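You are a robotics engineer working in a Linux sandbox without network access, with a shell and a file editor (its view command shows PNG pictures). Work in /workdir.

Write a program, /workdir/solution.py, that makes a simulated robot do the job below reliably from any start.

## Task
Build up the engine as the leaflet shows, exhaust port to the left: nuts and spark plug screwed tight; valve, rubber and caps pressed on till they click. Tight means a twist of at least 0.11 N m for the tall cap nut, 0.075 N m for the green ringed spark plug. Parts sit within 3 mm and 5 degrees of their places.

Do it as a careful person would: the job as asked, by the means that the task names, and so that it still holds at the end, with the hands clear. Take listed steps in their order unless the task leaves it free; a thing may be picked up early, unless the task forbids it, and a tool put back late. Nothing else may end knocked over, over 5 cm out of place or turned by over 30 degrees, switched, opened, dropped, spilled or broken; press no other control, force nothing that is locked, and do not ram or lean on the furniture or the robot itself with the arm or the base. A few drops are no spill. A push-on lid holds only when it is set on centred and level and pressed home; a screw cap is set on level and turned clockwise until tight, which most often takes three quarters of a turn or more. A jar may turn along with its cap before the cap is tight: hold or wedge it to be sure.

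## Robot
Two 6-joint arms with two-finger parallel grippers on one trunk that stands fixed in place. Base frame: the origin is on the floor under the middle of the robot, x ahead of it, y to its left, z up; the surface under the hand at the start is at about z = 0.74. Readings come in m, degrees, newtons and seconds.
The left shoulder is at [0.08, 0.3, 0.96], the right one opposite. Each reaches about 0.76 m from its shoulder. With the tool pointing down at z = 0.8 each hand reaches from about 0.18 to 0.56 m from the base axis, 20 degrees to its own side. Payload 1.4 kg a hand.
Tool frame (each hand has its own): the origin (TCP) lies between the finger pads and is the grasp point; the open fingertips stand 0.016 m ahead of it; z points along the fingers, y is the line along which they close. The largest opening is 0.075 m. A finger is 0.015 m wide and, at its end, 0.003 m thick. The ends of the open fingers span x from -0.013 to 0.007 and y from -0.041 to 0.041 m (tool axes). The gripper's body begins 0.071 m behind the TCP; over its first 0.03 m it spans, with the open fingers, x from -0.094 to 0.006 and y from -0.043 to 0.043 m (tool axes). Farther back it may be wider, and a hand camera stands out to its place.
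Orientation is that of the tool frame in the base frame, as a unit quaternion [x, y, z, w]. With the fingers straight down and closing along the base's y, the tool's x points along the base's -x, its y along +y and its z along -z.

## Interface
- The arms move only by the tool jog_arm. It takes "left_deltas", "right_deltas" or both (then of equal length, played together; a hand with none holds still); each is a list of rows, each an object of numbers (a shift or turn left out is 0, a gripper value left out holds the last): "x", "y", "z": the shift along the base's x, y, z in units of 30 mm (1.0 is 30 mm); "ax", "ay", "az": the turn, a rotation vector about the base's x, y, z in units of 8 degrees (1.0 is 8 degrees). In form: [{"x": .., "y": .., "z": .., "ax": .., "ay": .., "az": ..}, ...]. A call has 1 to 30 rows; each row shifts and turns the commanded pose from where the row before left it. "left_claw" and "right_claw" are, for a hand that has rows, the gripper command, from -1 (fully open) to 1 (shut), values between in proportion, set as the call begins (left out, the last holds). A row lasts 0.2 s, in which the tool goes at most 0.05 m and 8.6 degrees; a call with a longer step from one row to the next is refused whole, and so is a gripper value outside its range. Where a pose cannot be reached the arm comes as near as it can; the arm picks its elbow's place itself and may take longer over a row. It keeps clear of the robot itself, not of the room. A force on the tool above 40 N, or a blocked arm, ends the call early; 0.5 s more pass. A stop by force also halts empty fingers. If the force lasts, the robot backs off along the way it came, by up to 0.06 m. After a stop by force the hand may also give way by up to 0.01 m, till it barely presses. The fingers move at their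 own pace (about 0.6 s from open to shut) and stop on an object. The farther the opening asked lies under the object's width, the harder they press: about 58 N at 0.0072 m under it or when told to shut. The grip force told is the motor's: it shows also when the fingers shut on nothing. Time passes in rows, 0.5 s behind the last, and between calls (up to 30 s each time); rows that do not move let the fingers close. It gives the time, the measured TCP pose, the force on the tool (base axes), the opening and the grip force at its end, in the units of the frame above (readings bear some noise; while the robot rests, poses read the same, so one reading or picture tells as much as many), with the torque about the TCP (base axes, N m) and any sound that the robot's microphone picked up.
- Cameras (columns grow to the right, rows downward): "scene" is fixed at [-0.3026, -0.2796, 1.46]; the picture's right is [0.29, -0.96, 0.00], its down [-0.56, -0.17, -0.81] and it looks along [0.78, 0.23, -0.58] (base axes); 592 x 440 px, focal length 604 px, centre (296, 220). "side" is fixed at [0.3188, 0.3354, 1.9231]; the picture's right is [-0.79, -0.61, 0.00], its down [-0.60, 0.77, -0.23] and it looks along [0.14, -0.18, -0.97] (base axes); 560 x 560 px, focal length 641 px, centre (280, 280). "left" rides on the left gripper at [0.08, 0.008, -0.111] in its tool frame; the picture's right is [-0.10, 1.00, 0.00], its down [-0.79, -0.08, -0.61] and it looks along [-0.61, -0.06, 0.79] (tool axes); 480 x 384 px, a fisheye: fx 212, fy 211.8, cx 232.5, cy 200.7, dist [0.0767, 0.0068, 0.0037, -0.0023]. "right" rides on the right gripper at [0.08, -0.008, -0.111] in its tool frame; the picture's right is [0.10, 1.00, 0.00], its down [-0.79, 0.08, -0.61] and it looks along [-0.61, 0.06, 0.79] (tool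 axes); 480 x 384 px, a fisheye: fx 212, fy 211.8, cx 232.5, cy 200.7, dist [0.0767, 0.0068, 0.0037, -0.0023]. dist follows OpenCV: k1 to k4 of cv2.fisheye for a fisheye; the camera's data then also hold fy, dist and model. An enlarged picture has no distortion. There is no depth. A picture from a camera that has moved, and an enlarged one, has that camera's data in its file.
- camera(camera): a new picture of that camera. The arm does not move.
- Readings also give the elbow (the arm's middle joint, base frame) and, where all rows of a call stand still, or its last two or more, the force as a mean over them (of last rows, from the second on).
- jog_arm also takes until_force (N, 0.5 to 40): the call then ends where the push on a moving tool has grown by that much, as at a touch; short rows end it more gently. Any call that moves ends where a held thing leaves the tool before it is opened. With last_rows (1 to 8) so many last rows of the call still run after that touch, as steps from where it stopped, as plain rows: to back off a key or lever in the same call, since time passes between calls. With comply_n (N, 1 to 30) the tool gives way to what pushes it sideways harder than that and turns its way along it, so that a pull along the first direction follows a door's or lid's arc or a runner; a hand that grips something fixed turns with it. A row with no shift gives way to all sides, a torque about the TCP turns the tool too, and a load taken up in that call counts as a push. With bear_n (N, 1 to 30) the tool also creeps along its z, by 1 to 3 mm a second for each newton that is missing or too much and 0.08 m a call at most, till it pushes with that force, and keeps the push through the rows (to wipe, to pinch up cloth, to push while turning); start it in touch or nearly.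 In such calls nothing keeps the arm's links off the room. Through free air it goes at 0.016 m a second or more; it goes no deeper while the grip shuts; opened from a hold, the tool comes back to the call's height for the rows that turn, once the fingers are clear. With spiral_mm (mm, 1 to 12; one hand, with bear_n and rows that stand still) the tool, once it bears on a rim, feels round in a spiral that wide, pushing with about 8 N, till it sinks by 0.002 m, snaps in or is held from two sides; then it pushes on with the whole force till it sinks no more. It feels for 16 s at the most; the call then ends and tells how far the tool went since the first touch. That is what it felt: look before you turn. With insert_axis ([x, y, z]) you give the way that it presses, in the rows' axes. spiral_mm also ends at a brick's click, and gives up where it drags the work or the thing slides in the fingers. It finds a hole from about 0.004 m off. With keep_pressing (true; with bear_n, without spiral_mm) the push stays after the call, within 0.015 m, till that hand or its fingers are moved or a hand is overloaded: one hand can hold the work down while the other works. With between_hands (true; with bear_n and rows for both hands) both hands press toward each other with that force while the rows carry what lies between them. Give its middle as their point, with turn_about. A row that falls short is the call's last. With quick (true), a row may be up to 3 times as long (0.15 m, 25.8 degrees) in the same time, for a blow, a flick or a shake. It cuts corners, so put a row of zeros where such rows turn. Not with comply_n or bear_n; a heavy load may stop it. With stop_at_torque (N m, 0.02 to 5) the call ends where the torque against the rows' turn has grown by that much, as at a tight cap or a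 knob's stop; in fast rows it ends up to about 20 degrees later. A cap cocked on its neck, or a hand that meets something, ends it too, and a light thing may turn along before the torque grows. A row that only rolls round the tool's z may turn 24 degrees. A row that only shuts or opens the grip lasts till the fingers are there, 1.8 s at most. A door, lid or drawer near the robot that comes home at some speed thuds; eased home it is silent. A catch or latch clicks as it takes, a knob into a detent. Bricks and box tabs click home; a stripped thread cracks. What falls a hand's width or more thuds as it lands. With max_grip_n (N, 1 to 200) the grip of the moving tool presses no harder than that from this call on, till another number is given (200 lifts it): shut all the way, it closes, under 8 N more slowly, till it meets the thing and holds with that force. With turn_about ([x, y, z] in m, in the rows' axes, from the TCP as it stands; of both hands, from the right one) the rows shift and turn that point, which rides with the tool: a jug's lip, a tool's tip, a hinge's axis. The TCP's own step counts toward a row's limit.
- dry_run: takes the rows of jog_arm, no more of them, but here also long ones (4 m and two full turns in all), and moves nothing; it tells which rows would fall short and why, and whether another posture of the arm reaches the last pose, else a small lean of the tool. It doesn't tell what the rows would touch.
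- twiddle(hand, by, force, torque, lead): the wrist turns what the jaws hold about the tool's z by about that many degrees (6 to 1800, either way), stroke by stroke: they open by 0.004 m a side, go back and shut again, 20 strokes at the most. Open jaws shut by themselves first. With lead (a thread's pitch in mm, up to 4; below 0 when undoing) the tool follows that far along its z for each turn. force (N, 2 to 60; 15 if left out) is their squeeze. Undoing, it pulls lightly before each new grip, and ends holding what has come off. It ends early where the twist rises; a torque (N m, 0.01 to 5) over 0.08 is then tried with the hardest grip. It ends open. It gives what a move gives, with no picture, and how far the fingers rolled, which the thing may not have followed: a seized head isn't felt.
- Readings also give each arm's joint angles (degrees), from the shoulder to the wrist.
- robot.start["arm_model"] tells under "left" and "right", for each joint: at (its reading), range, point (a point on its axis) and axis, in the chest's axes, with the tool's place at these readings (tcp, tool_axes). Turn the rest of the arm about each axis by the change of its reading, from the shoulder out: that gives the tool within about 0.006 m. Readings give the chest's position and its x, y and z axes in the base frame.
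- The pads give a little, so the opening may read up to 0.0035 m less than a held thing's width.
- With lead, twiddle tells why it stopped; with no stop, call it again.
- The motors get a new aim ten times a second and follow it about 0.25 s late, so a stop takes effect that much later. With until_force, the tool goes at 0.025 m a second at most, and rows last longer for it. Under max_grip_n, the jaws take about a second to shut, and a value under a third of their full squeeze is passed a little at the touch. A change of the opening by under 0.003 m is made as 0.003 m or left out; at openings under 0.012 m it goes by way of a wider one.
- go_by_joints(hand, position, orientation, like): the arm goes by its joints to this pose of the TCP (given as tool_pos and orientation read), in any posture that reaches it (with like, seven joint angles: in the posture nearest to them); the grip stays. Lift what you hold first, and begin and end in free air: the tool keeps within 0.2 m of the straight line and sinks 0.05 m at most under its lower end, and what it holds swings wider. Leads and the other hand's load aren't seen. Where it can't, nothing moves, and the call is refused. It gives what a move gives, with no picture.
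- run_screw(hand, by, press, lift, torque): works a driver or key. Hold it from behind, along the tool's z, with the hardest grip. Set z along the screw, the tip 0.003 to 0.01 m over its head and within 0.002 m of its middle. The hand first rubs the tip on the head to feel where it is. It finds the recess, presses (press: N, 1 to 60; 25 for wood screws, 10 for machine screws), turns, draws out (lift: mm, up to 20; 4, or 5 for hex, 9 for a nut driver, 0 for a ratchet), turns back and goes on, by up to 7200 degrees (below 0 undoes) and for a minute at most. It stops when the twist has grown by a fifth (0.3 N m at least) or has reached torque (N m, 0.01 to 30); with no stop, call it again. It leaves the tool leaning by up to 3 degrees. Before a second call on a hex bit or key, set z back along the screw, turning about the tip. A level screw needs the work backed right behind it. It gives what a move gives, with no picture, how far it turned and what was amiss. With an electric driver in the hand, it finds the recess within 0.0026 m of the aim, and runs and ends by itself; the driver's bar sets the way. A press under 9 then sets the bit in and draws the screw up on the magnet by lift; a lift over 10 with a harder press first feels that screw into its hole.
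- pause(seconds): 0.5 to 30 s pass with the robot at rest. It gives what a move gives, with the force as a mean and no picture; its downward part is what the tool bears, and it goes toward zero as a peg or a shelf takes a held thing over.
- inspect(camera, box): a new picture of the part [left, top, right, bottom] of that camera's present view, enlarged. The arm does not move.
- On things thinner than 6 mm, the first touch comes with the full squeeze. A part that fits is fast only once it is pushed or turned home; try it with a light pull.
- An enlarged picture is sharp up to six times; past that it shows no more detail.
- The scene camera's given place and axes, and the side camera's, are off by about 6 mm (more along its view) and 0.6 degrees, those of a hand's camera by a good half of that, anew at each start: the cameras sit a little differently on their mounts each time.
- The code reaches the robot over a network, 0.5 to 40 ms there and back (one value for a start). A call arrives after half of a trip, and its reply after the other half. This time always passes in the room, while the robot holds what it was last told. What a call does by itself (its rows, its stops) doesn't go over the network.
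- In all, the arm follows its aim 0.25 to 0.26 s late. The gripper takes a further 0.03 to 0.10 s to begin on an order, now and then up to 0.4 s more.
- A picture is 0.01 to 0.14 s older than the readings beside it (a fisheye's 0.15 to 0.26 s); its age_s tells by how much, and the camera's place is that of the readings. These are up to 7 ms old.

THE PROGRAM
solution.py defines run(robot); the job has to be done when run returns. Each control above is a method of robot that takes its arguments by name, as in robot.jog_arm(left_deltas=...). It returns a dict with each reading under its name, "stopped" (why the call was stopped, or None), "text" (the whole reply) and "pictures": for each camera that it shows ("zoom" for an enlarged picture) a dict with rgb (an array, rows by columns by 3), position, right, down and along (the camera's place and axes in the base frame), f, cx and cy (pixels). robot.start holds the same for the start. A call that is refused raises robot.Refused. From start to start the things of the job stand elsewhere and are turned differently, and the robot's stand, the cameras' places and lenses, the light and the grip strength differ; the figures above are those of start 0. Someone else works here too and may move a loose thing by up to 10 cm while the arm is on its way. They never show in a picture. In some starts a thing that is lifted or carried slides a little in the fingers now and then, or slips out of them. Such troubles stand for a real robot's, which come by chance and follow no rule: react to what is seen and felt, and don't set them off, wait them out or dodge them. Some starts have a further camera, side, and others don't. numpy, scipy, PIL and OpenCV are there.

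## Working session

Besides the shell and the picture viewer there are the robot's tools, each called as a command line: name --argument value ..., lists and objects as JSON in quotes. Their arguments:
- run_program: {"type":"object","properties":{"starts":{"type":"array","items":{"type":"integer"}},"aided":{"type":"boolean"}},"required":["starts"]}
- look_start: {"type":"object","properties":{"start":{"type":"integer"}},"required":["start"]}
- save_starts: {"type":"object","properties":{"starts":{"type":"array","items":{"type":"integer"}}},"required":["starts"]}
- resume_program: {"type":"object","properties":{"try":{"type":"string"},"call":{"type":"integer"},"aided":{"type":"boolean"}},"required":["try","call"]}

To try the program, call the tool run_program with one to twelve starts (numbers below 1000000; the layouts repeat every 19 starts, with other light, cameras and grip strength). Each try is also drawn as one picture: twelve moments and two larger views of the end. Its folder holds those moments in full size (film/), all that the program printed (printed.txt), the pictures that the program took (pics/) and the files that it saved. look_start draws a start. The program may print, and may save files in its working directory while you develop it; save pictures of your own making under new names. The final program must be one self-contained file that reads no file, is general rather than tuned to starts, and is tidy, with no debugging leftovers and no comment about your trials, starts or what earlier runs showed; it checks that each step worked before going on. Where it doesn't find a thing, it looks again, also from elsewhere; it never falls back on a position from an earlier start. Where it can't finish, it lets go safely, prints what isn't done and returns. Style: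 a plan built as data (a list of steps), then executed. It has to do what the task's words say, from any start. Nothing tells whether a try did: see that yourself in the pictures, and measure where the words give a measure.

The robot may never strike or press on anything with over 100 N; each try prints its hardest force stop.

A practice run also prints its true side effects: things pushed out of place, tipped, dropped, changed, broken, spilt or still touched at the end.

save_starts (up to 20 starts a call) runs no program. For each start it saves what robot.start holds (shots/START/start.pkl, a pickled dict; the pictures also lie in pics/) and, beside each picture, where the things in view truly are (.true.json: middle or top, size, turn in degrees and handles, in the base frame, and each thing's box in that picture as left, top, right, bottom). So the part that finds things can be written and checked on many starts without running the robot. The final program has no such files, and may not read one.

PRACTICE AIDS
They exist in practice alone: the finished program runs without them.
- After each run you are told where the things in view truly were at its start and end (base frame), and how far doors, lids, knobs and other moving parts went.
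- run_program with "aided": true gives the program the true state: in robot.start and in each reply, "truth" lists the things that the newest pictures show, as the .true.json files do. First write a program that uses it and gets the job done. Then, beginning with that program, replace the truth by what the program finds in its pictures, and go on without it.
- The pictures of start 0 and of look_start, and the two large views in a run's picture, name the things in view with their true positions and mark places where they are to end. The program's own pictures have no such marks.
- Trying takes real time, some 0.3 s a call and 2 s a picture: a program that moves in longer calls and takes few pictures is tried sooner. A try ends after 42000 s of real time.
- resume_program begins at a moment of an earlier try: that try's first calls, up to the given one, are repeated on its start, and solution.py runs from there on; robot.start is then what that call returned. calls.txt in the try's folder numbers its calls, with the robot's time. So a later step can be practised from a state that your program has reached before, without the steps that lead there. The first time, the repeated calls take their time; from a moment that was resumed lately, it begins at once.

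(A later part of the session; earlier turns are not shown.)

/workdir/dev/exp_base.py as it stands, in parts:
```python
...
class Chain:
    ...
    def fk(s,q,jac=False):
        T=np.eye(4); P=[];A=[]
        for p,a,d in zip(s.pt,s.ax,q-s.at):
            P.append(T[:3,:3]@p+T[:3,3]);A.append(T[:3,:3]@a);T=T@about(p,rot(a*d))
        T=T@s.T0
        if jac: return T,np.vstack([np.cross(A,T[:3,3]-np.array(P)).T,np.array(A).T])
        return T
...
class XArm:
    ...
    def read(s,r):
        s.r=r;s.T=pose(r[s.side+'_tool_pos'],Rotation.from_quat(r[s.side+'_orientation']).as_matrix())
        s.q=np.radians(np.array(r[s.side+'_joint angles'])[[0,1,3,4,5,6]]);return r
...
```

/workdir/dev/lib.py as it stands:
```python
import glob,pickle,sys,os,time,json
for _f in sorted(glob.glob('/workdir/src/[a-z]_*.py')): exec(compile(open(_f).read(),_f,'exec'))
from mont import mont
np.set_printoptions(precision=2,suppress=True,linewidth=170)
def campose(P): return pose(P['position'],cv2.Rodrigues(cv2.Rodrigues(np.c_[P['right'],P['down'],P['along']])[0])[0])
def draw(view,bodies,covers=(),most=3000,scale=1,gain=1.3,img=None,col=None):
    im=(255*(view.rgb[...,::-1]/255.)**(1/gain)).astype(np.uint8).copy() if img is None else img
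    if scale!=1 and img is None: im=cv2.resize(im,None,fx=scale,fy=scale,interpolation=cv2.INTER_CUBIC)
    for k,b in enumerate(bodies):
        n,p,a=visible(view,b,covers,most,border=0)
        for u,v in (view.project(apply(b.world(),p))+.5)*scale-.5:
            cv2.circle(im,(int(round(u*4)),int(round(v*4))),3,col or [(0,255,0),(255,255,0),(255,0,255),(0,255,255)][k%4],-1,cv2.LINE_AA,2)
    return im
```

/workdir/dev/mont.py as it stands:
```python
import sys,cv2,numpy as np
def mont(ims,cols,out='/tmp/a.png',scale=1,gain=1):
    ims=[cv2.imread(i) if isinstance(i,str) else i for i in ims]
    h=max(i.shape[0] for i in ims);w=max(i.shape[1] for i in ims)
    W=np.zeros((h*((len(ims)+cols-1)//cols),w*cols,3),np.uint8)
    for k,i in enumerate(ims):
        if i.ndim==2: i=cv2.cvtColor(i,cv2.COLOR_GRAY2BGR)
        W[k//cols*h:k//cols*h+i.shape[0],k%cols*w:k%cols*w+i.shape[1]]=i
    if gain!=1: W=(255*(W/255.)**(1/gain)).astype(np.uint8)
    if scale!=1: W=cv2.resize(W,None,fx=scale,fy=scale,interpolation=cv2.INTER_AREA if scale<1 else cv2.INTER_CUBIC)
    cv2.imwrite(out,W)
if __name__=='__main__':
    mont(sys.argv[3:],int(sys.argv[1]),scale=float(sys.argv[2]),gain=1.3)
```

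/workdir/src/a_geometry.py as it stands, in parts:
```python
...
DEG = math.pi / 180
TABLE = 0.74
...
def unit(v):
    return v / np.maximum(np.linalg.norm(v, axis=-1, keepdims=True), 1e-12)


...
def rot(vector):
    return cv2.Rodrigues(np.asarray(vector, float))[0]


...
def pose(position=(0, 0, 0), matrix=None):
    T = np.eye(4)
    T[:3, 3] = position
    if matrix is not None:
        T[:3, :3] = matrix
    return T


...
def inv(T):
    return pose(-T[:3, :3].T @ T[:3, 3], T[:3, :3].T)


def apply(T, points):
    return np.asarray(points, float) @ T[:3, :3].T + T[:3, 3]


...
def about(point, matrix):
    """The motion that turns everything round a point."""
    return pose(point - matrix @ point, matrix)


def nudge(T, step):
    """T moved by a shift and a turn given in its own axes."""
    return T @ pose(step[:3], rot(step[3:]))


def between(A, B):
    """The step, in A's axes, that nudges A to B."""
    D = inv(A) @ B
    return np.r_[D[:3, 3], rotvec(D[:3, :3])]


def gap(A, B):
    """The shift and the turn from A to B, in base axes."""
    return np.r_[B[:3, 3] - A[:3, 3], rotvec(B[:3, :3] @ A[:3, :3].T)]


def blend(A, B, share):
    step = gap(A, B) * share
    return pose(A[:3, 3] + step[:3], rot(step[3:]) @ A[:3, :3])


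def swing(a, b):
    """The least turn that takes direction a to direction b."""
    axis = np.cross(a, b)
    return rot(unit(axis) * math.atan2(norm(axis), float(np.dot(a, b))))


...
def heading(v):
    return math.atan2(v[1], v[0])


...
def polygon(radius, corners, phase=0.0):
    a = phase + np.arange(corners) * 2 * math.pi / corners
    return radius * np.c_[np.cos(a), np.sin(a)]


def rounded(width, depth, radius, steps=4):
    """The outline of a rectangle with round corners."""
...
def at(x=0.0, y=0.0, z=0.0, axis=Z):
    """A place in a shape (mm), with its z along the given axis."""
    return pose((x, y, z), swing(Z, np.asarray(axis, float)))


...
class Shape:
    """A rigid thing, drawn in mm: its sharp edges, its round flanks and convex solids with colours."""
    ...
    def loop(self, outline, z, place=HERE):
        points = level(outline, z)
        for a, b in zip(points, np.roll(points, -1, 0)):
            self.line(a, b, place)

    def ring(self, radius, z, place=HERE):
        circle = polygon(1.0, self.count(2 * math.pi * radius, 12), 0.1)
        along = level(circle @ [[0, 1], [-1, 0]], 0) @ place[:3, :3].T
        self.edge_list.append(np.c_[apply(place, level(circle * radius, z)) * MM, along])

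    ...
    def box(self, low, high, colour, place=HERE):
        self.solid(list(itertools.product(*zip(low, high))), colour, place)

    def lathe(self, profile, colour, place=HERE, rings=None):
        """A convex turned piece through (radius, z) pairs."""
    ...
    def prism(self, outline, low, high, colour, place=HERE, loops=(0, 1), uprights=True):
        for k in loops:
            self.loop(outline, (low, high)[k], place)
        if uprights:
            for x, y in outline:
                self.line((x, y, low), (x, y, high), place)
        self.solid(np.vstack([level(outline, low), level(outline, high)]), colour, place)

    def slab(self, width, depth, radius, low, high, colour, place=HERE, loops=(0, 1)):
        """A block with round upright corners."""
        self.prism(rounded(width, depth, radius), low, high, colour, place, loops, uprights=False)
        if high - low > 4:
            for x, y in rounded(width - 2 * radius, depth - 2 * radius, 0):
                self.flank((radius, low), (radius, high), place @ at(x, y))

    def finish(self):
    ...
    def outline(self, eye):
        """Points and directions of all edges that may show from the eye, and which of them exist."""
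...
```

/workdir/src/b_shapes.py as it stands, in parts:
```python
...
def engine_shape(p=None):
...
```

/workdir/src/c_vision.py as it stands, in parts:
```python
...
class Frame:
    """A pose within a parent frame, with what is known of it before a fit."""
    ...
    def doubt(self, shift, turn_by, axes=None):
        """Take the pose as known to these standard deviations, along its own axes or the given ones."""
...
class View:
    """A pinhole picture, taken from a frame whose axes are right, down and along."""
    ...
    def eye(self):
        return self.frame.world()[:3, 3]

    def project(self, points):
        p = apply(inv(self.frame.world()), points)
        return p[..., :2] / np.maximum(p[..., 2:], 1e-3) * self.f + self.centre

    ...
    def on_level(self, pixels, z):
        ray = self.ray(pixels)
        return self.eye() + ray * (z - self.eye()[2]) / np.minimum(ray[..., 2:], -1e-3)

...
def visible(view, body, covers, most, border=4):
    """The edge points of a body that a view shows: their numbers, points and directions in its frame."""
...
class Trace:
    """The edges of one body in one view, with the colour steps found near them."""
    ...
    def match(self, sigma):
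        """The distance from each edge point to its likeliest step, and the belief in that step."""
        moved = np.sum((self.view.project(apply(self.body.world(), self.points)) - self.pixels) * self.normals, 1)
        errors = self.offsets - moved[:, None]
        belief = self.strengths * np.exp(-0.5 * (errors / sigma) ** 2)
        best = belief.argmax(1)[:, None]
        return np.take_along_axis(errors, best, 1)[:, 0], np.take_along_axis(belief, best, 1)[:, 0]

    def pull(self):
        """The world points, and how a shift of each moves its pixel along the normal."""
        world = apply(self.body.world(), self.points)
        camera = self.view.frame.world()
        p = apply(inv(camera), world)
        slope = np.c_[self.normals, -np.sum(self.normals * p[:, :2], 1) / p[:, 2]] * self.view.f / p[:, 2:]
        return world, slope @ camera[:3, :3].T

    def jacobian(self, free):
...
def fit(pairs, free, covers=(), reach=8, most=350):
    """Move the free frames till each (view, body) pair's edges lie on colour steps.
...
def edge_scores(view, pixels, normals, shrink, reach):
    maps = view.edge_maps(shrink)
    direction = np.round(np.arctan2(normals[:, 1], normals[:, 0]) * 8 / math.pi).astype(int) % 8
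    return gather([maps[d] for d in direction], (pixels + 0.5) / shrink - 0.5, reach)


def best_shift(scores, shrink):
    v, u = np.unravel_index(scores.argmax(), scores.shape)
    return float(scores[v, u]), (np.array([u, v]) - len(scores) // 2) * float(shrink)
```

```bash
cd /workdir/dev; cat ../runs/008_*/printed.txt | cut -c1-300 | head; cat > t2.py <<'E'
from lib import *
exec(open('exp_base.py').read())
for n in (9,28):
    D=pickle.load(open(f'../runs/008_start{n}/data.pkl','rb'))
    for side in ('left','right'):
        dq=np.array([np.array(st['joint angles'])[[0,1,3,4,5,6]]-np.degrees(st['qa']) for s,st,_ in D['shots'] if s==side])
        print(n,side,'mean',dq.mean(0),'min',dq.min(0),'max',dq.max(0))
    for j in range(6):
        q=np.array([(np.degrees(st['qa'][j]),np.array(st['joint angles'])[[0,1,3,4,5,6]][j]) for s,jj,st,_ in D['sweep'] if jj==j]);q-=q[-1,0]
        if j==0: print('cmd',' '.join('%4.1f'%v for v in q[:,0]))
        print(j,' ',' '.join('%4.1f'%v for v in q[:,1]))
mont([x[2][0]['rgb'][...,::-1] for x in D['shots'][::6]],4,scale=.7,gain=1.3)
E
python3 t2.py
```

```text
9 left mean [ 0.13  0.23  0.11 -0.25  0.01  0.15] min [-0.61 -1.92 -1.51 -1.79 -1.21 -0.76] max [0.68 1.86 2.14 1.81 1.22 1.17]
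9 right mean [-0.03  0.15  0.1   0.08 -0.    0.08] min [-0.57 -1.4  -1.72 -1.34 -1.49 -1.02] max [0.57 2.36 1.83 1.9  1.41 1.1 ]
cmd  1.0  2.0  3.0  2.5  2.0  1.5  1.0  0.5  0.0 -0.5 -1.0 -1.5 -2.0 -1.5 -1.0 -0.5  0.0  0.5  1.0  1.5  2.0  0.0
0    0.4  1.7  2.4  2.4  2.1  1.9  1.2  0.8  0.3 -0.3 -0.7 -1.2 -1.8 -1.6 -1.4 -0.7 -0.4  0.1  0.7  1.4  1.4  0.4
1    1.0  1.1  2.4  2.4  2.4  2.3  1.9  1.5  1.1  0.7 -0.1 -0.5 -0.9 -0.9 -0.8 -0.8 -0.7 -0.3  0.3  0.7  1.5  1.2
2    0.0  1.0  1.9  1.9  1.9  1.9  1.9  1.8  1.0  0.9  0.1 -0.2 -0.8 -0.9 -0.9 -0.9 -0.8 -0.8  0.1  0.2  0.6  0.6
3    0.8  1.0  1.9  1.9  1.9  1.9  1.8  1.8  1.4  1.0 -0.0 -0.3 -0.6 -0.7 -0.7 -0.6 -0.6 -0.6 -0.3 -0.2  0.6  0.6
4   -0.1  0.7  1.8  1.9  1.9  1.8  1.7  1.4  1.0  0.6  0.1 -0.5 -0.8 -0.9 -0.9 -0.7 -0.6 -0.6  0.0  0.4  1.0  0.6
5    0.3  1.3  2.5  2.5  2.4  2.3  2.3  1.4  0.8  0.7 -0.1 -0.1 -1.1 -1.0 -1.0 -1.0 -0.4 -0.1  0.3  0.7  1.3  1.1
28 left mean [ 0.09  0.48 -0.18 -0.23  0.04 -0.06] min [-0.6  -1.36 -1.69 -1.7  -1.15 -0.94] max [0.77 2.32 1.5  1.87 1.39 1.19]
28 right mean [-0.04  0.22 -0.02  0.12  0.06 -0.01] min [-0.59 -1.88 -1.92 -1.3  -1.29 -1.23] max [0.89 2.33 2.16 1.91 1.38 0.96]
cmd  1.0  2.0  3.0  2.5  2.0  1.5  1.0  0.5  0.0 -0.5 -1.0 -1.5 -2.0 -1.5 -1.0 -0.5  0.0  0.5  1.0  1.5  2.0  0.0
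0    1.1  1.9  3.0  2.9  2.6  2.3  1.5  1.2  0.9  0.4 -0.0 -0.5 -1.1 -0.9 -0.9 -0.8 -0.2  0.5  0.7  1.1  1.7  1.0
1    1.0  1.0  2.2  2.3  2.3  2.3  2.3  1.6  1.6  0.6  0.4 -0.6 -0.6 -0.6 -0.6 -0.5 -0.5 -0.2  0.4  0.8  1.2  1.1
2   -0.5  0.7  1.8  1.8  1.8  1.8  1.7  1.3  1.0  0.3  0.0 -0.5 -1.2 -1.2 -1.2 -1.2 -1.2 -1.1 -0.7  0.1  0.8  0.7
3    0.8  0.8  2.0  2.0  2.0  2.0  2.0  1.9  1.9  1.2  0.5  0.2 -0.4 -0.4 -0.4 -0.4 -0.3 -0.0  0.3  0.4  1.0  1.0
4   -0.0  0.7  1.8  1.8  1.8  1.7  1.7  1.4  1.3  0.8 -0.0 -0.2 -0.9 -0.9 -0.8 -0.7 -0.7 -0.6 -0.1  0.4  0.8  0.5
5    0.0  1.0  2.1  2.1  2.0  2.0  1.5  1.2  0.8  0.0 -0.4 -0.9 -1.3 -1.3 -1.3 -1.2 -0.9 -0.4  0.2  0.5  1.0  0.8
```

View /tmp/a.png

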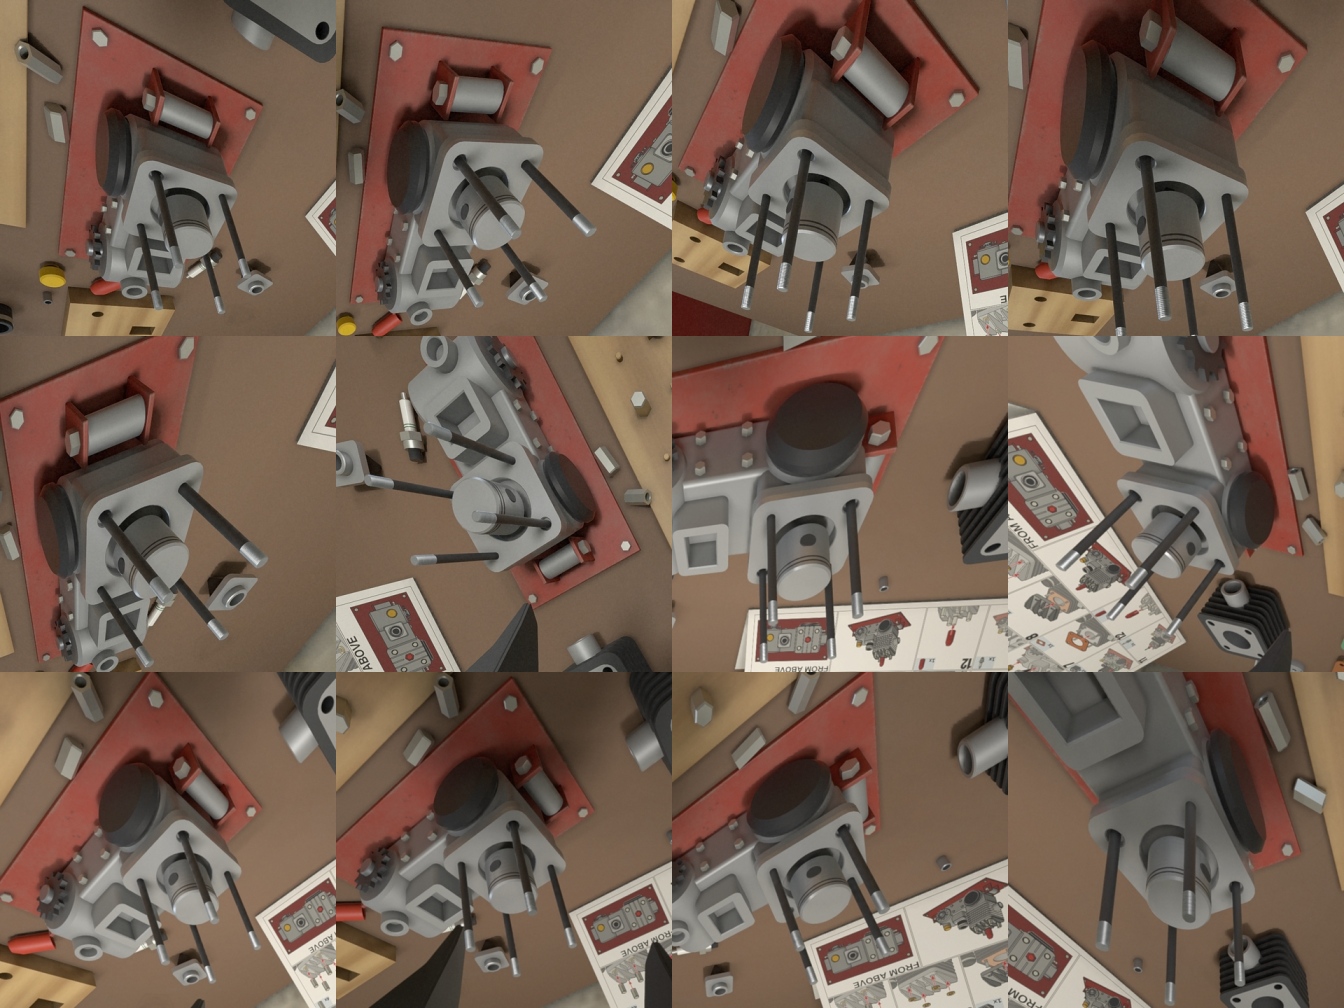

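```bash
cd /workdir/dev; cat >> ../src/c_vision.py <<'E'
def guesses(view, body, covers, motions, reach, shrink, keep=1, most=160):
    """Try world motions of a body, each with every small shift in the picture; the best, with their scores."""
    found, T = [], body.world()
    _, points, along = visible(view, body, covers, most, border=-reach * shrink // 2)
    if len(points) < 8:
        return [(0.0, np.eye(4))]
    for motion in motions:
        world = apply(motion @ T, points)
        pixels, normals, _ = view.normals(world, along @ (motion @ T)[:3, :3].T)
        score, shift = best_shift(edge_scores(view, pixels, normals, shrink, reach), shrink)
        middle = pixels.mean(0)
        found.append((score, about(view.eye(), swing(view.ray(middle), view.ray(middle + shift))) @ motion))
    return sorted(found, key=lambda item: -item[0])[:keep]


def move_frame(frame, motion):
    """Move a frame by a motion given in base axes."""
    frame.T = frame.T @ inv(frame.world()) @ motion @ frame.world()


E
cat > calib1.py <<'E'
from lib import *
def find_engine(views,S,c):
    v=views[0];best=[]
    for yaw in np.arange(-170,-50,4):
        b=Frame(pose(c,rot(Z*yaw*DEG)),shape=S)
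        s,m=guesses(v,b,[],[np.eye(4)],40,4)[0]
        p=v.on_level(v.project((m@b.T)[:3,3]),TABLE);best.append((s,yaw,p))
    s,yaw,p=max(best,key=lambda x:x[0])
    b=Frame(pose(p,rot(Z*yaw*DEG)),shape=S).doubt((.02,.02,1e-5),(1e-5,1e-5,.1))
    print(s,fit([(v,b)],[b],reach=12));return b
def lock(v,eng,frame,big=True):
    T0=frame.T.copy();res=[]
    ray=unit(apply(eng.world(),[.02,0,.08])-v.eye())
    for s,m in guesses(v,eng,[],[about(v.eye(),rot(ray*a*DEG)) for a in range(-8,9,2)],24,5,keep=2):
        frame.T=T0.copy();move_frame(frame,inv(m))
        fit([(v,eng)],[frame],reach=20);r=fit([(v,eng)],[frame],reach=8)[0][0];res.append((r,frame.T.copy()))
    r,frame.T=max(res,key=lambda x:x[0]);return r
if __name__=='__main__':
  S=engine_shape(dict(gx=128,gr=37,lx=-60,rx=172,sr=3.2))
  for n in (9,27,28):
    D=pickle.load(open(f'../runs/008_start{n}/data.pkl','rb'))
    cams={c:Frame(campose(P)).doubt(.006,.01) for c,P in D['fixed']}
    fv=[View(P,cams[c]) for c,P in D['fixed']]
    eng=find_engine(fv,S,(.49,-.05,.74));print(eng.T[:3,3]*1000,heading(eng.T[:3,0])/DEG)
    for v in fv[::2]: print(lock(v,eng,v.frame))
    out=[];sc=[]
    for s,st,Ps in D['shots']+[(x[0],x[2],x[3]) for x in D['sweep']]:
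        fr=Frame(campose(Ps[0])).doubt(.015,.1);v=View(Ps[0],fr)
        r=lock(v,eng,fr);sc.append(r);out.append((s,st,Ps[0],fr.T,r))
    print(np.array(sc[:72]))
    pickle.dump((eng.T,out,[(P,cams[c].T) for c,P in D['fixed']],D['start']),open(f'/tmp/cal{n}.pkl','wb'))
E
time python3 calib1.py
```

```text
0.3417430520057678 [(0.7264319037757366, 350)]
[477.16 -79.72 740.  ] -90.21614882923602
0.8059151833440329
0.8473335902868135
[0.83 0.71 0.82 0.79 0.82 0.76 0.79 0.79 0.81 0.74 0.8  0.74 0.77 0.83 0.75 0.81 0.79 0.8  0.72 0.83 0.82 0.79 0.79 0.76 0.78 0.77 0.79 0.78 0.75 0.81 0.8  0.87 0.71
 0.76 0.81 0.8  0.84 0.87 0.77 0.8  0.8  0.82 0.81 0.78 0.82 0.79 0.78 0.8  0.86 0.76 0.81 0.83 0.88 0.77 0.83 0.79 0.8  0.84 0.78 0.82 0.82 0.83 0.83 0.79 0.85 0.82
 0.82 0.82 0.78 0.83 0.79 0.82]
0.4679061472415924 [(0.6936073614040573, 350)]
[501.6  -79.22 740.  ] -89.52008205175508
0.8234837974294832
0.8264610360757846
[0.84 0.75 0.83 0.81 0.85 0.78 0.8  0.81 0.82 0.78 0.81 0.77 0.78 0.85 0.77 0.83 0.82 0.81 0.8  0.77 0.87 0.81 0.8  0.8  0.78 0.81 0.82 0.81 0.81 0.75 0.57 0.82 0.88
 0.76 0.8  0.54 0.84 0.79 0.85 0.76 0.77 0.75 0.8  0.83 0.77 0.8  0.77 0.79 0.79 0.82 0.79 0.77 0.77 0.83 0.83 0.76 0.8  0.59 0.77 0.83 0.75 0.79 0.81 0.81 0.68 0.78
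 0.83 0.8  0.8  0.79 0.77 0.8 ]
0.3488014340400696 [(0.7269956173187287, 350)]
[491.39 -90.5  740.  ] -90.44799463047072
0.8340900259986627
0.3957346683910386
[0.85 0.77 0.85 0.8  0.84 0.77 0.81 0.82 0.83 0.76 0.83 0.77 0.78 0.87 0.78 0.83 0.83 0.79 0.76 0.86 0.85 0.81 0.8  0.78 0.82 0.81 0.83 0.78 0.76 0.84 0.83 0.92 0.77
 0.79 0.85 0.83 0.8  0.82 0.73 0.77 0.79 0.81 0.76 0.75 0.77 0.75 0.74 0.77 0.82 0.73 0.78 0.82 0.83 0.77 0.8  0.76 0.78 0.8  0.74 0.77 0.8  0.78 0.8  0.77 0.83 0.77
 0.8  0.79 0.77 0.81 0.74 0.78]
real	0m29.171s
user	0m56.551s
sys	0m0.672s
```

```bash
cd /workdir/dev; cat >> lib.py <<'E'
class Frozen:
    """keeps sample counts fixed while shape parameters vary"""
    def __init__(s,builder): s.b=builder;s.counts=None
    def __call__(s,p,fresh=False):
        old=Shape.count
        if fresh or s.counts is None:
            s.counts=[]
            def c(self,l,least=1): n=old(self,l,least);s.counts.append(n);return n
        else:
            it=iter(s.counts)
            def c(self,l,least=1): return next(it)
        Shape.count=c
        try: return s.b(p)
        finally: Shape.count=old
def shape_fit(builder,p,names,items,rounds=((10,3),(6,1.5),(4,1),(4,.8)),most=1200,prior=5.,refit=True):
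    """items: (pairs, free, covers); bodies that use the shape have .fitme=True"""
    F=Frozen(builder);p=dict(p)
    for reach,sig in rounds:
        S=F(p,True);alt=[F({**p,k:p[k]+.002}) for k in names];m=len(names)
        H=np.eye(m)/prior**2;g=np.zeros(m);rms=[]
        for pairs,free,covers in items:
            for v,b in pairs:
                if getattr(b,'fitme',0): b.shape=S
            if refit: fit(pairs,free,covers,reach=reach)
            n=6*len(free);A=np.zeros((n+m,n+m));r=np.zeros(n+m)
            for v,b in pairs:
                t=Trace(v,b,covers,reach,most)
                if not len(t.points): continue
                e,bel=t.match(sig);w=bel/(bel+.25)/max(sig,1)**2
                J=np.c_[t.jacobian(free),np.zeros((len(e),m))]
                if getattr(b,'fitme',0):
                    T=b.world();eye=apply(inv(T),v.eye());sl=t.pull()[1]@T[:3,:3]
                    for k,a in enumerate(alt): J[:,n+k]=np.sum((a.outline(eye)[0][t.numbers]-t.points)*sl,1)/.002
                A+=J.T@(J*w[:,None]);r+=J.T@(w*e);rms.append(np.sqrt((w*e*e).sum()/(w.sum()+1e-9)))
            for k,f in enumerate(free):
                o=slice(6*k,6*k+6);A[o,o]+=f.info;r[o]-=f.info@between(f.prior,f.T)
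            K=np.linalg.solve(A[:n,:n],np.c_[A[:n,n:],r[:n]]) if n else np.zeros((0,m+1))
            H+=A[n:,n:]-A[n:,:n]@K[:,:-1];g+=r[n:]-A[n:,:n]@K[:,-1]
        d=np.linalg.solve(H,g)
        for k,x in zip(names,d): p[k]+=x
    S=F(p,True)
    for pairs,free,covers in items:
        for v,b in pairs:
            if getattr(b,'fitme',0): b.shape=S
    print('rms %.2f'%np.mean(rms),', '.join('%s=%.2f'%(k,p[k]) for k in names))
    return p
E
cat > engdef.py <<'E'
ENG=dict(px0=-80, px1=190, py=75, pz=6, bx0=-70, bx1=180, by=65, br=5.2, bz=10.5, deck=95, dw=86, dr=12, dlow=86,
  st=29, sr=3.2, tr=3.2, top=189, thr=173, cb=5.6, bore=27.5, pr=21.5, pch=1.2, ptop=136, g1=129,g2=125,g3=121,
  kx=86, kw=50, kd=54, kr=6, kz=90, kiw=29, kid=36, ox=140, oy=-12, oz=90, orr=13.5, oi=9.5,
  gx=128, gz=46, gr=37, gy=32, fz=46, fr=34, fy0=42, fy1=50,fy2=55,fr2=29, wy=31, wz=72, lx=-60, lz=28, lr=10, ly=19, rx=172)
def engine_shape(p):
    g = type('G', (), p)
    s = Shape(2.5)
    s.prism(rounded(g.px1 - g.px0, 2 * g.py, 0), 0, g.pz, "red", at((g.px0 + g.px1) / 2))
    for x, y in itertools.product((g.bx0, g.bx1), (-g.by, g.by)):
        s.prism(polygon(g.br, 6), g.pz, g.bz, "grey", at(x, y), loops=(1,), uprights=False)
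    s.slab(g.dw, g.dw, g.dr, g.dlow, g.deck, "grey", loops=(1,))
    s.box((-39, -39, 10), (39, 39, g.dlow), "grey")
    s.ring(g.bore, g.deck)
    for x, y in itertools.product((-g.st, g.st), repeat=2):
        s.lathe([(g.sr, g.deck), (g.sr, g.thr)], "black", at(x, y), rings=(1,))
        s.lathe([(g.tr, g.thr), (g.tr, g.top)], "grey", at(x, y), rings=(1,))
        if x * y > 0:
            s.ring(g.cb, g.deck, at(x, y))
    s.lathe([(g.pr, g.deck + 4), (g.pr, g.ptop - g.pch), (g.pr - g.pch, g.ptop)], "grey", rings=(1, 2))
    s.slab(g.kw, g.kd, g.kr, 72, g.kz, "grey", at(g.kx), loops=(1,))
    s.loop(rounded(g.kiw, g.kid, 0), g.kz, at(g.kx))
    s.lathe([(g.orr, 78), (g.orr, g.oz)], "grey", at(g.ox, g.oy), rings=(1,))
    s.ring(g.oi, g.oz, at(g.ox, g.oy))
    s.lathe([(g.gr, -g.gy), (g.gr, g.gy)], "grey", at(g.gx, 0, g.gz, Y))
    s.lathe([(g.fr, g.fy0), (g.fr, g.fy1),(g.fr2,g.fy2)], "black", at(0, 0, g.fz, -Y))
    s.box((0, -g.wy, 10), (130, g.wy, g.wz), "grey")
    for x in (g.lx, g.rx):
        s.lathe([(g.lr, -g.ly), (g.lr, g.ly)], "grey", at(x, 0, g.lz, Y), rings=())
    return s.finish()
E
cat > calib2.py <<'E'
from lib import *
exec(open('engdef.py').read())
items=[]
for n in (9,27,28):
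    T,out,fixed,_=pickle.load(open(f'/tmp/cal{n}.pkl','rb'))
    eng=Frame(T);eng.fitme=1
    for P,C in [(o[2],o[3]) for o in out[:72:2] if o[4]>.72]+fixed[:2]:
        fr=Frame(C).doubt(.02,.1);items.append(([(View(P,fr),eng)],[fr],[]))
p=shape_fit(engine_shape,ENG,[k for k in ENG if k not in ('dw','g1','g2','g3','wy','wz','ly')],items,rounds=((12,5),(10,3),(10,3),(6,1.5),(4,1),(4,1),(4,.8),(4,.8)))
pickle.dump(p,open('/tmp/engp.pkl','wb'))
mont([draw(it[0][0][0],[it[0][0][1]],scale=1.6) for it in (items[18],items[33])],2)
E
time python3 calib2.py
```

```text
rms 0.47 px0=-79.46, px1=189.46, py=74.52, pz=5.48, bx0=-68.82, bx1=178.88, by=63.95, br=5.53, bz=10.23, deck=92.13, dr=12.07, dlow=86.00, st=28.93, sr=3.16, tr=3.35, top=184.19, thr=167.67, cb=5.64, bore=26.53, pr=21.02, pch=-0.02, ptop=130.70, kx=85.85, kw=48.06, kd=52.02, kr=6.18, kz=87.81, kiw=26.58, kid=34.63, ox=139.75, oy=-12.06, oz=87.89, orr=13.43, oi=8.11, gx=124.40, gz=45.24, gr=34.62, gy=32.13, fz=43.01, fr=34.83, fy0=43.40, fy1=51.84, fy2=57.89, fr2=28.96, lx=-58.24, lz=23.30, lr=10.35, rx=173.20
real	0m33.735s
user	1m2.648s
sys	0m0.466s
```

View /tmp/a.png

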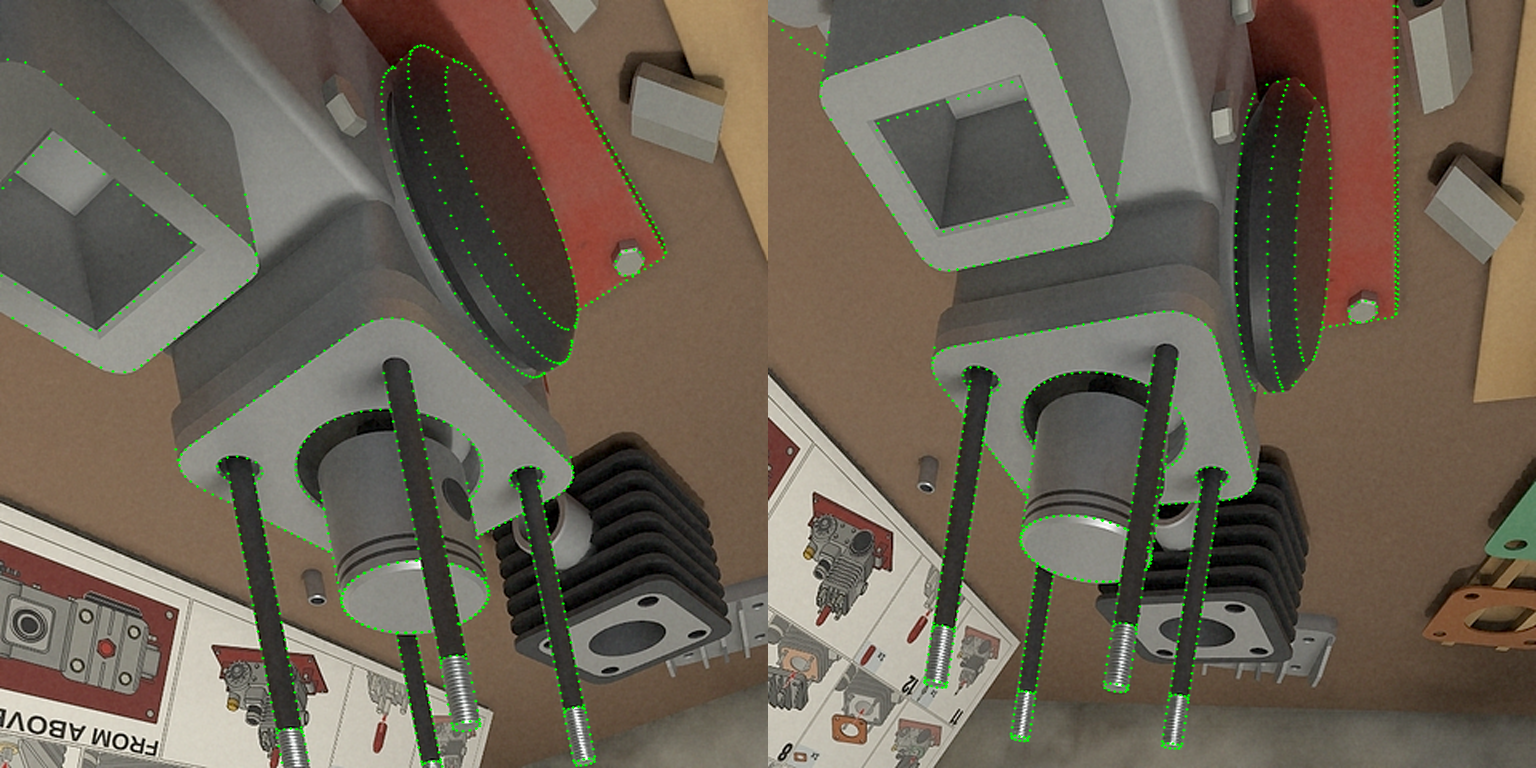

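```bash
cd /workdir/dev; python3 - <<'E'
s=open('engdef.py').read()
s=s.replace('''s.lathe([(g.pr, g.deck + 4), (g.pr, g.ptop - g.pch), (g.pr - g.pch, g.ptop)], "grey", rings=(1, 2))''','''s.lathe([(g.pr, g.deck + 4), (g.pr, g.pz1), (g.pr2, g.ptop)], "grey", rings=(1, 2))
    for z in (g.g1,g.g2): s.ring(g.pr,z+g.gw); s.ring(g.pr,z-g.gw)''')
s=s.replace('''    s.loop(rounded(g.kiw, g.kid, 0), g.kz, at(g.kx))''','''    s.loop(rounded(g.kiw, g.kid, 0), g.kz, at(g.kx))
    s.loop(rounded(g.kiw2, g.kid2, 0), g.kz2, at(g.kx))''')
s=s.replace('''    s.ring(g.oi, g.oz, at(g.ox, g.oy))''','''    s.ring(g.oi, g.oz, at(g.ox, g.oy))
    s.ring(g.oi2, g.oz2, at(g.ox, g.oy))''')
s=s.replace('''    s.slab(g.kw, g.kd, g.kr, 72, g.kz, "grey", at(g.kx), loops=(1,))''','''    s.slab(g.kw, g.kd, g.kr, 72, g.kz, "grey", at(g.kx), loops=(1,));s.hulls[-1][:,2]=np.minimum(s.hulls[-1][:,2],.0862)''')
s=s.replace('''    s.lathe([(g.orr, 78), (g.orr, g.oz)], "grey", at(g.ox, g.oy), rings=(1,))''','''    s.lathe([(g.orr, 78), (g.orr, g.oz)], "grey", at(g.ox, g.oy), rings=(1,));s.hulls[-1][:,2]=np.minimum(s.hulls[-1][:,2],.0862)''')
open('engdef.py','w').write(s)
s=open('calib2.py').read()
s=s.replace("p=shape_fit(engine_shape,ENG,[k for k in ENG if k not in ('dw','g1','g2','g3','wy','wz','ly')],items,rounds=((12,5),(10,3),(10,3),(6,1.5),(4,1),(4,1),(4,.8),(4,.8)))","""ENG=pickle.load(open('/tmp/engp.pkl','rb'));ENG.update(st=29,deck=92,pz1=130.7,pr2=19.8,ptop=132,g1=126.5,g2=123,gw=.6,kiw=28.8,kid=36.8,kiw2=26.6,kid2=34.6,kz2=86.8,oi=9.3,oi2=8.1,oz2=86.8)
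for pairs,free,_ in items:
    pairs[0][1].shape=engine_shape(ENG);fit(pairs,free,reach=15)
p=shape_fit(engine_shape,ENG,[k for k in ENG if k not in ('st','deck','pch','g3','wy','wz','ly','dlow')],items,rounds=((6,1.5),(4,1),(4,1),(4,.8),(4,.8)))""").replace("pickle.dump(p,open('/tmp/engp.pkl','wb'))","pickle.dump(p,open('/tmp/engp2.pkl','wb'))")
open('calib2.py','w').write(s)
E
export OMP_NUM_THREADS=1 OPENBLAS_NUM_THREADS=1; python3 calib2.py
cat > calib3.py <<'E'
from lib import *
exec(open('engdef.py').read())
S=engine_shape(pickle.load(open('/tmp/engp2.pkl','rb')))
for n in (9,27,28):
    T,out,fixed,start=pickle.load(open(f'/tmp/cal{n}.pkl','rb'))
    eng=Frame(T,shape=S);res=[]
    for s,st,P,C,r in out:
        fr=Frame(C).doubt(.02,.1);v=View(P,fr)
        fit([(v,eng)],[fr],reach=15);r=fit([(v,eng)],[fr],reach=5,most=900)[0][0]
        res.append((s,st,campose(P),inv(T)@fr.T,fr.spread,r))
    start={k:v for k,v in start.items() if k!='pictures'}
    pickle.dump((T,res,start),open(f'cal{n}.pkl','wb'))
    print(np.sqrt(np.diag(fr.spread))*1000)
    for s,st,Cr,C,_,r in res[:72:9]: 
        tool=pose(st['tool_pos'],Rotation.from_quat(st['orientation']).as_matrix());mount=inv(tool)@Cr
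        print(s[0],'%.2f'%r,np.round(st['joint angles']),between(tool,T@C@inv(mount))*[1e3,1e3,1e3,57.3,57.3,57.3])
E
python3 calib3.py
```

```text
rms 0.46 px0=-79.62, px1=189.80, py=74.65, pz=5.39, bx0=-68.93, bx1=179.23, by=64.05, br=5.54, bz=10.12, dw=86.17, dr=12.11, sr=3.17, tr=3.35, top=184.16, thr=167.64, cb=5.64, bore=26.58, pr=21.12, ptop=132.16, g1=127.18, g2=123.53, kx=86.01, kw=48.06, kd=52.15, kr=6.10, kz=88.08, kiw=28.41, kid=36.52, ox=139.99, oy=-12.14, oz=87.85, orr=13.44, oi=8.15, gx=124.11, gz=45.72, gr=34.33, gy=32.34, fz=42.86, fr=34.89, fy0=43.43, fy1=51.93, fy2=57.97, fr2=28.98, lx=-57.82, lz=22.15, lr=10.41, rx=173.89, pz1=130.53, pr2=19.58, gw=0.83, kiw2=26.82, kid2=34.84, kz2=87.03, oi2=8.18, oz2=87.32
[1.02 1.09 0.74 3.21 2.64 1.81]
l 0.91 [ 35.  19.   0.  70.  54.  96. -16.] [10.65  0.18 -8.77 -0.26 -0.75  2.15]
l 0.87 [ 59.  23.   0.  80.  42. 104.  35.] [15.83  4.27 -8.02  0.47 -0.67  2.42]
l 0.86 [38. 23.  0. 86. 28. 84. -9.] [11.93 -3.31 -9.23 -0.24 -0.47  2.64]
l 0.89 [42. 27.  0. 65. 59. 93. 42.] [14.53  8.61 -6.12  0.51 -0.86  2.44]
r 0.92 [ 34. -11.   0. 104.  55. 121.  40.] [14.7   2.58 -7.49  0.81  0.42  1.28]
r 0.91 [ 44.  -7.   0. 105.  43. 114.  31.] [13.4   6.59 -3.75  1.2   0.75  1.19]
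r 0.91 [ 42.  23.   0.  69.  71. 109.  79.] [14.32 -4.29 -2.48  1.31 -0.03  1.56]
r 0.90 [ 39.   8.   0.  80.  64. 110.   5.] [ 8.24 11.24 -3.49  0.69  1.05  1.42]
[1.25 0.97 0.89 2.75 2.95 2.12]
l 0.91 [ 35.  19.   0.  70.  54.  96. -16.] [11.43 12.7  -0.1   1.81 -0.69 -2.58]
l 0.90 [ 59.  23.   0.  80.  42. 104.  34.] [ 3.06 14.69 -0.08  1.16  1.35 -2.14]
l 0.91 [ 55.  33.   0.  56.  52. 103.  53.] [-2.28 12.68 -0.4   0.65  1.7  -1.98]
l 0.90 [ 46.  18.   0.  80.  54. 104.  43.] [-1.88 12.1   1.31  0.87  1.62 -2.68]
r 0.88 [ 52.  17.   0.  78.  75. 116. -50.] [-20.2   -9.93  -2.23   3.2   -0.37  -1.58]
r 0.89 [34. 24.  0. 67. 76. 96. 43.] [-7.57 21.04  2.74 -0.78 -3.78 -2.79]
r 0.90 [ 49.  17.   0.  78.  66. 112. -55.] [-20.07 -10.29  -0.62   3.27   0.01  -2.04]
r 0.92 [ 18.  34.   0.  46.  80.  86. -11.] [-20.05  10.36   3.25   2.13  -2.59  -3.35]
[1.05 1.08 0.76 3.21 2.73 1.84]
l 0.92 [ 35.  19.   0.  68.  55.  96. -16.] [-2.7   3.04 -0.99 -0.37 -1.26  2.55]
l 0.90 [ 59.  24.   0.  78.  43. 104.  35.] [ 3.22  0.28 -1.01  0.43 -1.02  2.8 ]
l 0.89 [38. 23.  0. 86. 28. 84. -9.] [-0.07  0.72  0.   -0.29 -0.85  3.04]
l 0.91 [41. 27.  0. 65. 59. 93. 42.] [ 2.83 -0.53 -0.57  0.39 -1.23  2.87]
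r 0.89 [ 34. -11.   0. 103.  55. 121.  40.] [-1.09 -3.98  4.27  0.34  0.59  1.24]
r 0.90 [ 44.  -7.   0. 105.  43. 114.  31.] [ 0.03 -5.78  5.08  0.61  0.8   1.18]
r 0.88 [ 42.  23.   0.  68.  71. 109.  78.] [-6.23 -4.28  4.96  0.78  0.07  1.58]
r 0.88 [ 40.   8.   0.  80.  63. 111.   5.] [-0.5  -4.    5.03  0.17  1.16  1.4 ]
```

```bash
cd /workdir/dev; cat > calib4.py <<'E'
from lib import *
exec(open('exp_base.py').read())
from scipy.optimize import least_squares
def qfuse(c,st):
    q=np.radians(np.array(st['joint angles'])[[0,1,3,4,5,6]]);T=pose(st['tool_pos'],Rotation.from_quat(st['orientation']).as_matrix())
    F,J=c.fk(q,True);W=1/np.r_[[1e-4]*3,[6e-4]*3]
    return q+np.linalg.lstsq(np.vstack([J*W[:,None],np.eye(6)/5e-4]),np.r_[gap(F,T)*W,np.zeros(6)],rcond=None)[0],T
def grav(c,q):
    T=np.eye(4);P=[];A=[];Ts=[]
    for p,a,d in zip(c.pt,c.ax,q-c.at):
        P.append(apply(T,p));A.append(T[:3,:3]@a);T=T@about(p,rot(a*d));Ts.append(T)
    P=np.array(P);A=np.array(A);F=T@c.T0
    com=[P[1],(P[1]+P[2])/2,(P[2]+P[3])/2,(P[3]+P[4])/2,P[5],apply(F,[-.04,0,-.1])];m=[0,1.47,.98,.47,.4,.9]
    return np.array([sum(A[j]@np.cross(com[k]-P[j],-9.8*m[k]*Z) for k in range(j,6)) for j in range(6)]),A,P,F
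for n in (9,27,28):
    TE,res,start=pickle.load(open(f'cal{n}.pkl','rb'))
    C={s:Chain(start,s) for s in ('left','right')}
    rows=[]
    for i,(s,st,Cr,Cam,sp,r) in enumerate(res):
        if r<.8: continue
        q,T=qfuse(C[s],st);tau,A,P,F=grav(C[s],q)
        rows.append(dict(i=i,s=s,q=q,T=T,tau=tau,M=inv(T)@Cr,Cam=Cam,L=np.linalg.cholesky(np.linalg.inv(sp)).T,pd=st['qa']-q,fkerr=gap(F,T)))
    M={s:blend(*[r['M'] for r in rows if r['s']==s][:2],.5) for s in C}
    if n==9: print(M,np.std([r['fkerr'] for r in rows],0)*1000)
    def model(x,r,mode):
        k=0 if r['s']=='left' else 1;y=x[4+k*24:4+k*24+24]
        dq=y[:6]+('g' in mode)*y[6:12]*r['tau']+('b' in mode)*y[18:24]*np.tanh(r['pd']/.005)
        E=pose(TE[:3,3]+x[:3],rot(Z*x[3])@TE[:3,:3])
        return between(E@r['Cam'],nudge(C[r['s']].fk(r['q']+dq)@M[r['s']],y[12:18]))
    sg=np.r_[.03,.03,.002,.05,np.tile(np.r_[[.03]*6,[.003]*6,[.003]*3,[.007]*3,[.01]*6],2)]
    use=[r for r in rows if r['i']<72]
    for mode in ('','g','gb'):
        f=lambda x:np.r_[np.concatenate([r['L']@model(x,r,mode)*3 for r in use]),x/sg]
        x=least_squares(f,np.zeros(len(sg)),x_scale=sg,max_nfev=4).x
        R=np.array([model(x,r,mode) for r in use]);Ms=M['left']
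        tcp=np.array([between(inv(M[r['s']]),nudge(np.eye(4),e)@inv(M[r['s']])) for e,r in zip(R,use)])
        print(n,mode,'cam rms',R.std(0)*[1e3,1e3,1e3,57.3,57.3,57.3],'tcp',tcp.std(0)[:3]*1e3,'eng',(TE[:3,3]+x[:3])*1000)
        if mode!='':
          for k in (0,1):
            y=x[4+k*24:28+k*24];print('   off',y[:6]*57.3,'comp',y[6:12]*57.3,'mnt',y[12:18]*[1e3,1e3,1e3,57.3,57.3,57.3],'bl',y[18:]*57.3 if mode=='gb' else '')
E
python3 calib4.py
```

```text
{'left': array([[-0.1 , -0.79, -0.61,  0.08],
       [ 1.  , -0.08, -0.06,  0.01],
       [-0.  , -0.61,  0.79, -0.11],
       [ 0.  ,  0.  ,  0.  ,  1.  ]]), 'right': array([[ 0.1 , -0.79, -0.61,  0.08],
       [ 1.  ,  0.08,  0.06, -0.01],
       [-0.  , -0.61,  0.79, -0.11],
       [ 0.  ,  0.  ,  0.  ,  1.  ]])} [0.07 0.07 0.06 0.52 0.6  0.65]
9  cam rms [1.76 2.33 1.38 0.41 0.34 0.33] tcp [1.66 1.38 1.2 ] eng [486.88 -95.01 735.92]
9 g cam rms [1.57 2.36 1.46 0.42 0.25 0.3 ] tcp [1.77 1.31 1.08] eng [484.51 -94.83 738.13]
   off [ 0.96 -1.27  0.48 -1.82  0.05 -1.98] comp [ 0.    0.07  0.19 -0.14  0.14  0.04] mnt [ 1.86 -1.65  0.9   0.26 -0.15 -0.08] bl 
   off [-0.96 -1.5   3.65 -0.48 -0.47  1.75] comp [-0.    0.06 -0.23  0.46  0.05  0.08] mnt [-0.06  1.33 -1.31  0.22 -0.49 -0.25] bl 
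9 gb cam rms [1.53 2.05 1.27 0.39 0.19 0.3 ] tcp [1.51 1.21 0.85] eng [484.79 -94.1  740.7 ]
   off [ 0.89 -1.35 -0.03 -1.36  0.07 -1.97] comp [-0.    0.08  0.17  0.02  0.41 -0.31] mnt [ 1.9  -0.96  0.28  0.22 -0.14 -0.07] bl [-0.19 -0.07 -0.03 -0.05 -0.09 -0.1 ]
   off [-0.82 -1.1   1.09  0.56 -0.45  1.68] comp [ 0.    0.06  0.02  0.04 -0.06  0.41] mnt [-0.44  0.59 -1.93  0.05 -0.46 -0.21] bl [-0.22 -0.09 -0.05 -0.05 -0.13 -0.11]
27  cam rms [1.61 2.27 1.61 0.42 0.32 0.37] tcp [1.63 1.35 1.43] eng [498.38 -86.19 737.04]
27 g cam rms [1.5  2.28 1.49 0.42 0.23 0.34] tcp [1.7  1.29 1.18] eng [495.86 -86.99 739.58]
   off [-1.94 -0.22 -0.54  0.02 -3.21  1.35] comp [-0.    0.05  0.09  0.06  0.23  0.02] mnt [-0.97 -3.03 -4.44 -0.1   0.25  0.14] bl 
   off [ 1.19 -1.72  2.57 -4.    1.43 -2.08] comp [-0.    0.07 -0.12  0.2  -0.04  0.02] mnt [ 2.79  4.16  0.71  0.32  0.08 -0.22] bl 
27 gb cam rms [1.41 2.06 1.21 0.39 0.19 0.32] tcp [1.54 1.15 0.78] eng [496.6  -86.73 740.62]
   off [-2.02 -0.01 -1.75  0.5  -3.17  1.38] comp [0.   0.05 0.19 0.01 0.34 0.01] mnt [-1.19 -3.13 -5.17 -0.17  0.26  0.15] bl [-0.2  -0.09 -0.04 -0.03 -0.09 -0.09]
   off [ 1.24 -1.33  1.52 -3.48  1.46 -2.18] comp [ 0.    0.06 -0.07  0.08 -0.11  0.03] mnt [ 2.43  3.44  0.51  0.2   0.13 -0.17] bl [-0.19 -0.09 -0.06 -0.07 -0.11 -0.11]
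28  cam rms [1.74 2.22 1.36 0.39 0.33 0.32] tcp [1.59 1.38 1.16] eng [486.98 -95.26 736.06]
28 g cam rms [1.54 2.26 1.43 0.41 0.24 0.29] tcp [1.7  1.3  1.04] eng [484.54 -95.46 738.35]
   off [ 1.02 -1.21  0.19 -1.77  0.07 -2.14] comp [-0.    0.07  0.22 -0.15  0.09 -0.02] mnt [ 1.36 -0.91 -2.16 -0.06  0.11  0.17] bl 
   off [-1.04 -1.62  3.67 -0.49 -0.48  1.46] comp [ 0.    0.06 -0.21  0.4   0.09  0.23] mnt [-2.01  4.23  1.64  0.31 -0.03  0.17] bl 
28 gb cam rms [1.5  1.98 1.27 0.38 0.18 0.29] tcp [1.47 1.2  0.86] eng [485.09 -94.16 740.64]
   off [ 0.88 -1.31 -0.25 -1.31  0.04 -2.16] comp [-0.    0.08  0.2  -0.05  0.42 -0.44] mnt [ 1.45 -0.36 -2.73 -0.13  0.11  0.16] bl [-0.19 -0.04 -0.03 -0.07 -0.09 -0.08]
   off [-0.82 -1.17  0.76  0.6  -0.45  1.37] comp [ 0.    0.06  0.08 -0.11  0.    0.23] mnt [-2.47  3.13  1.01  0.15 -0.    0.21] bl [-0.19 -0.1  -0.05 -0.06 -0.08 -0.12]
```

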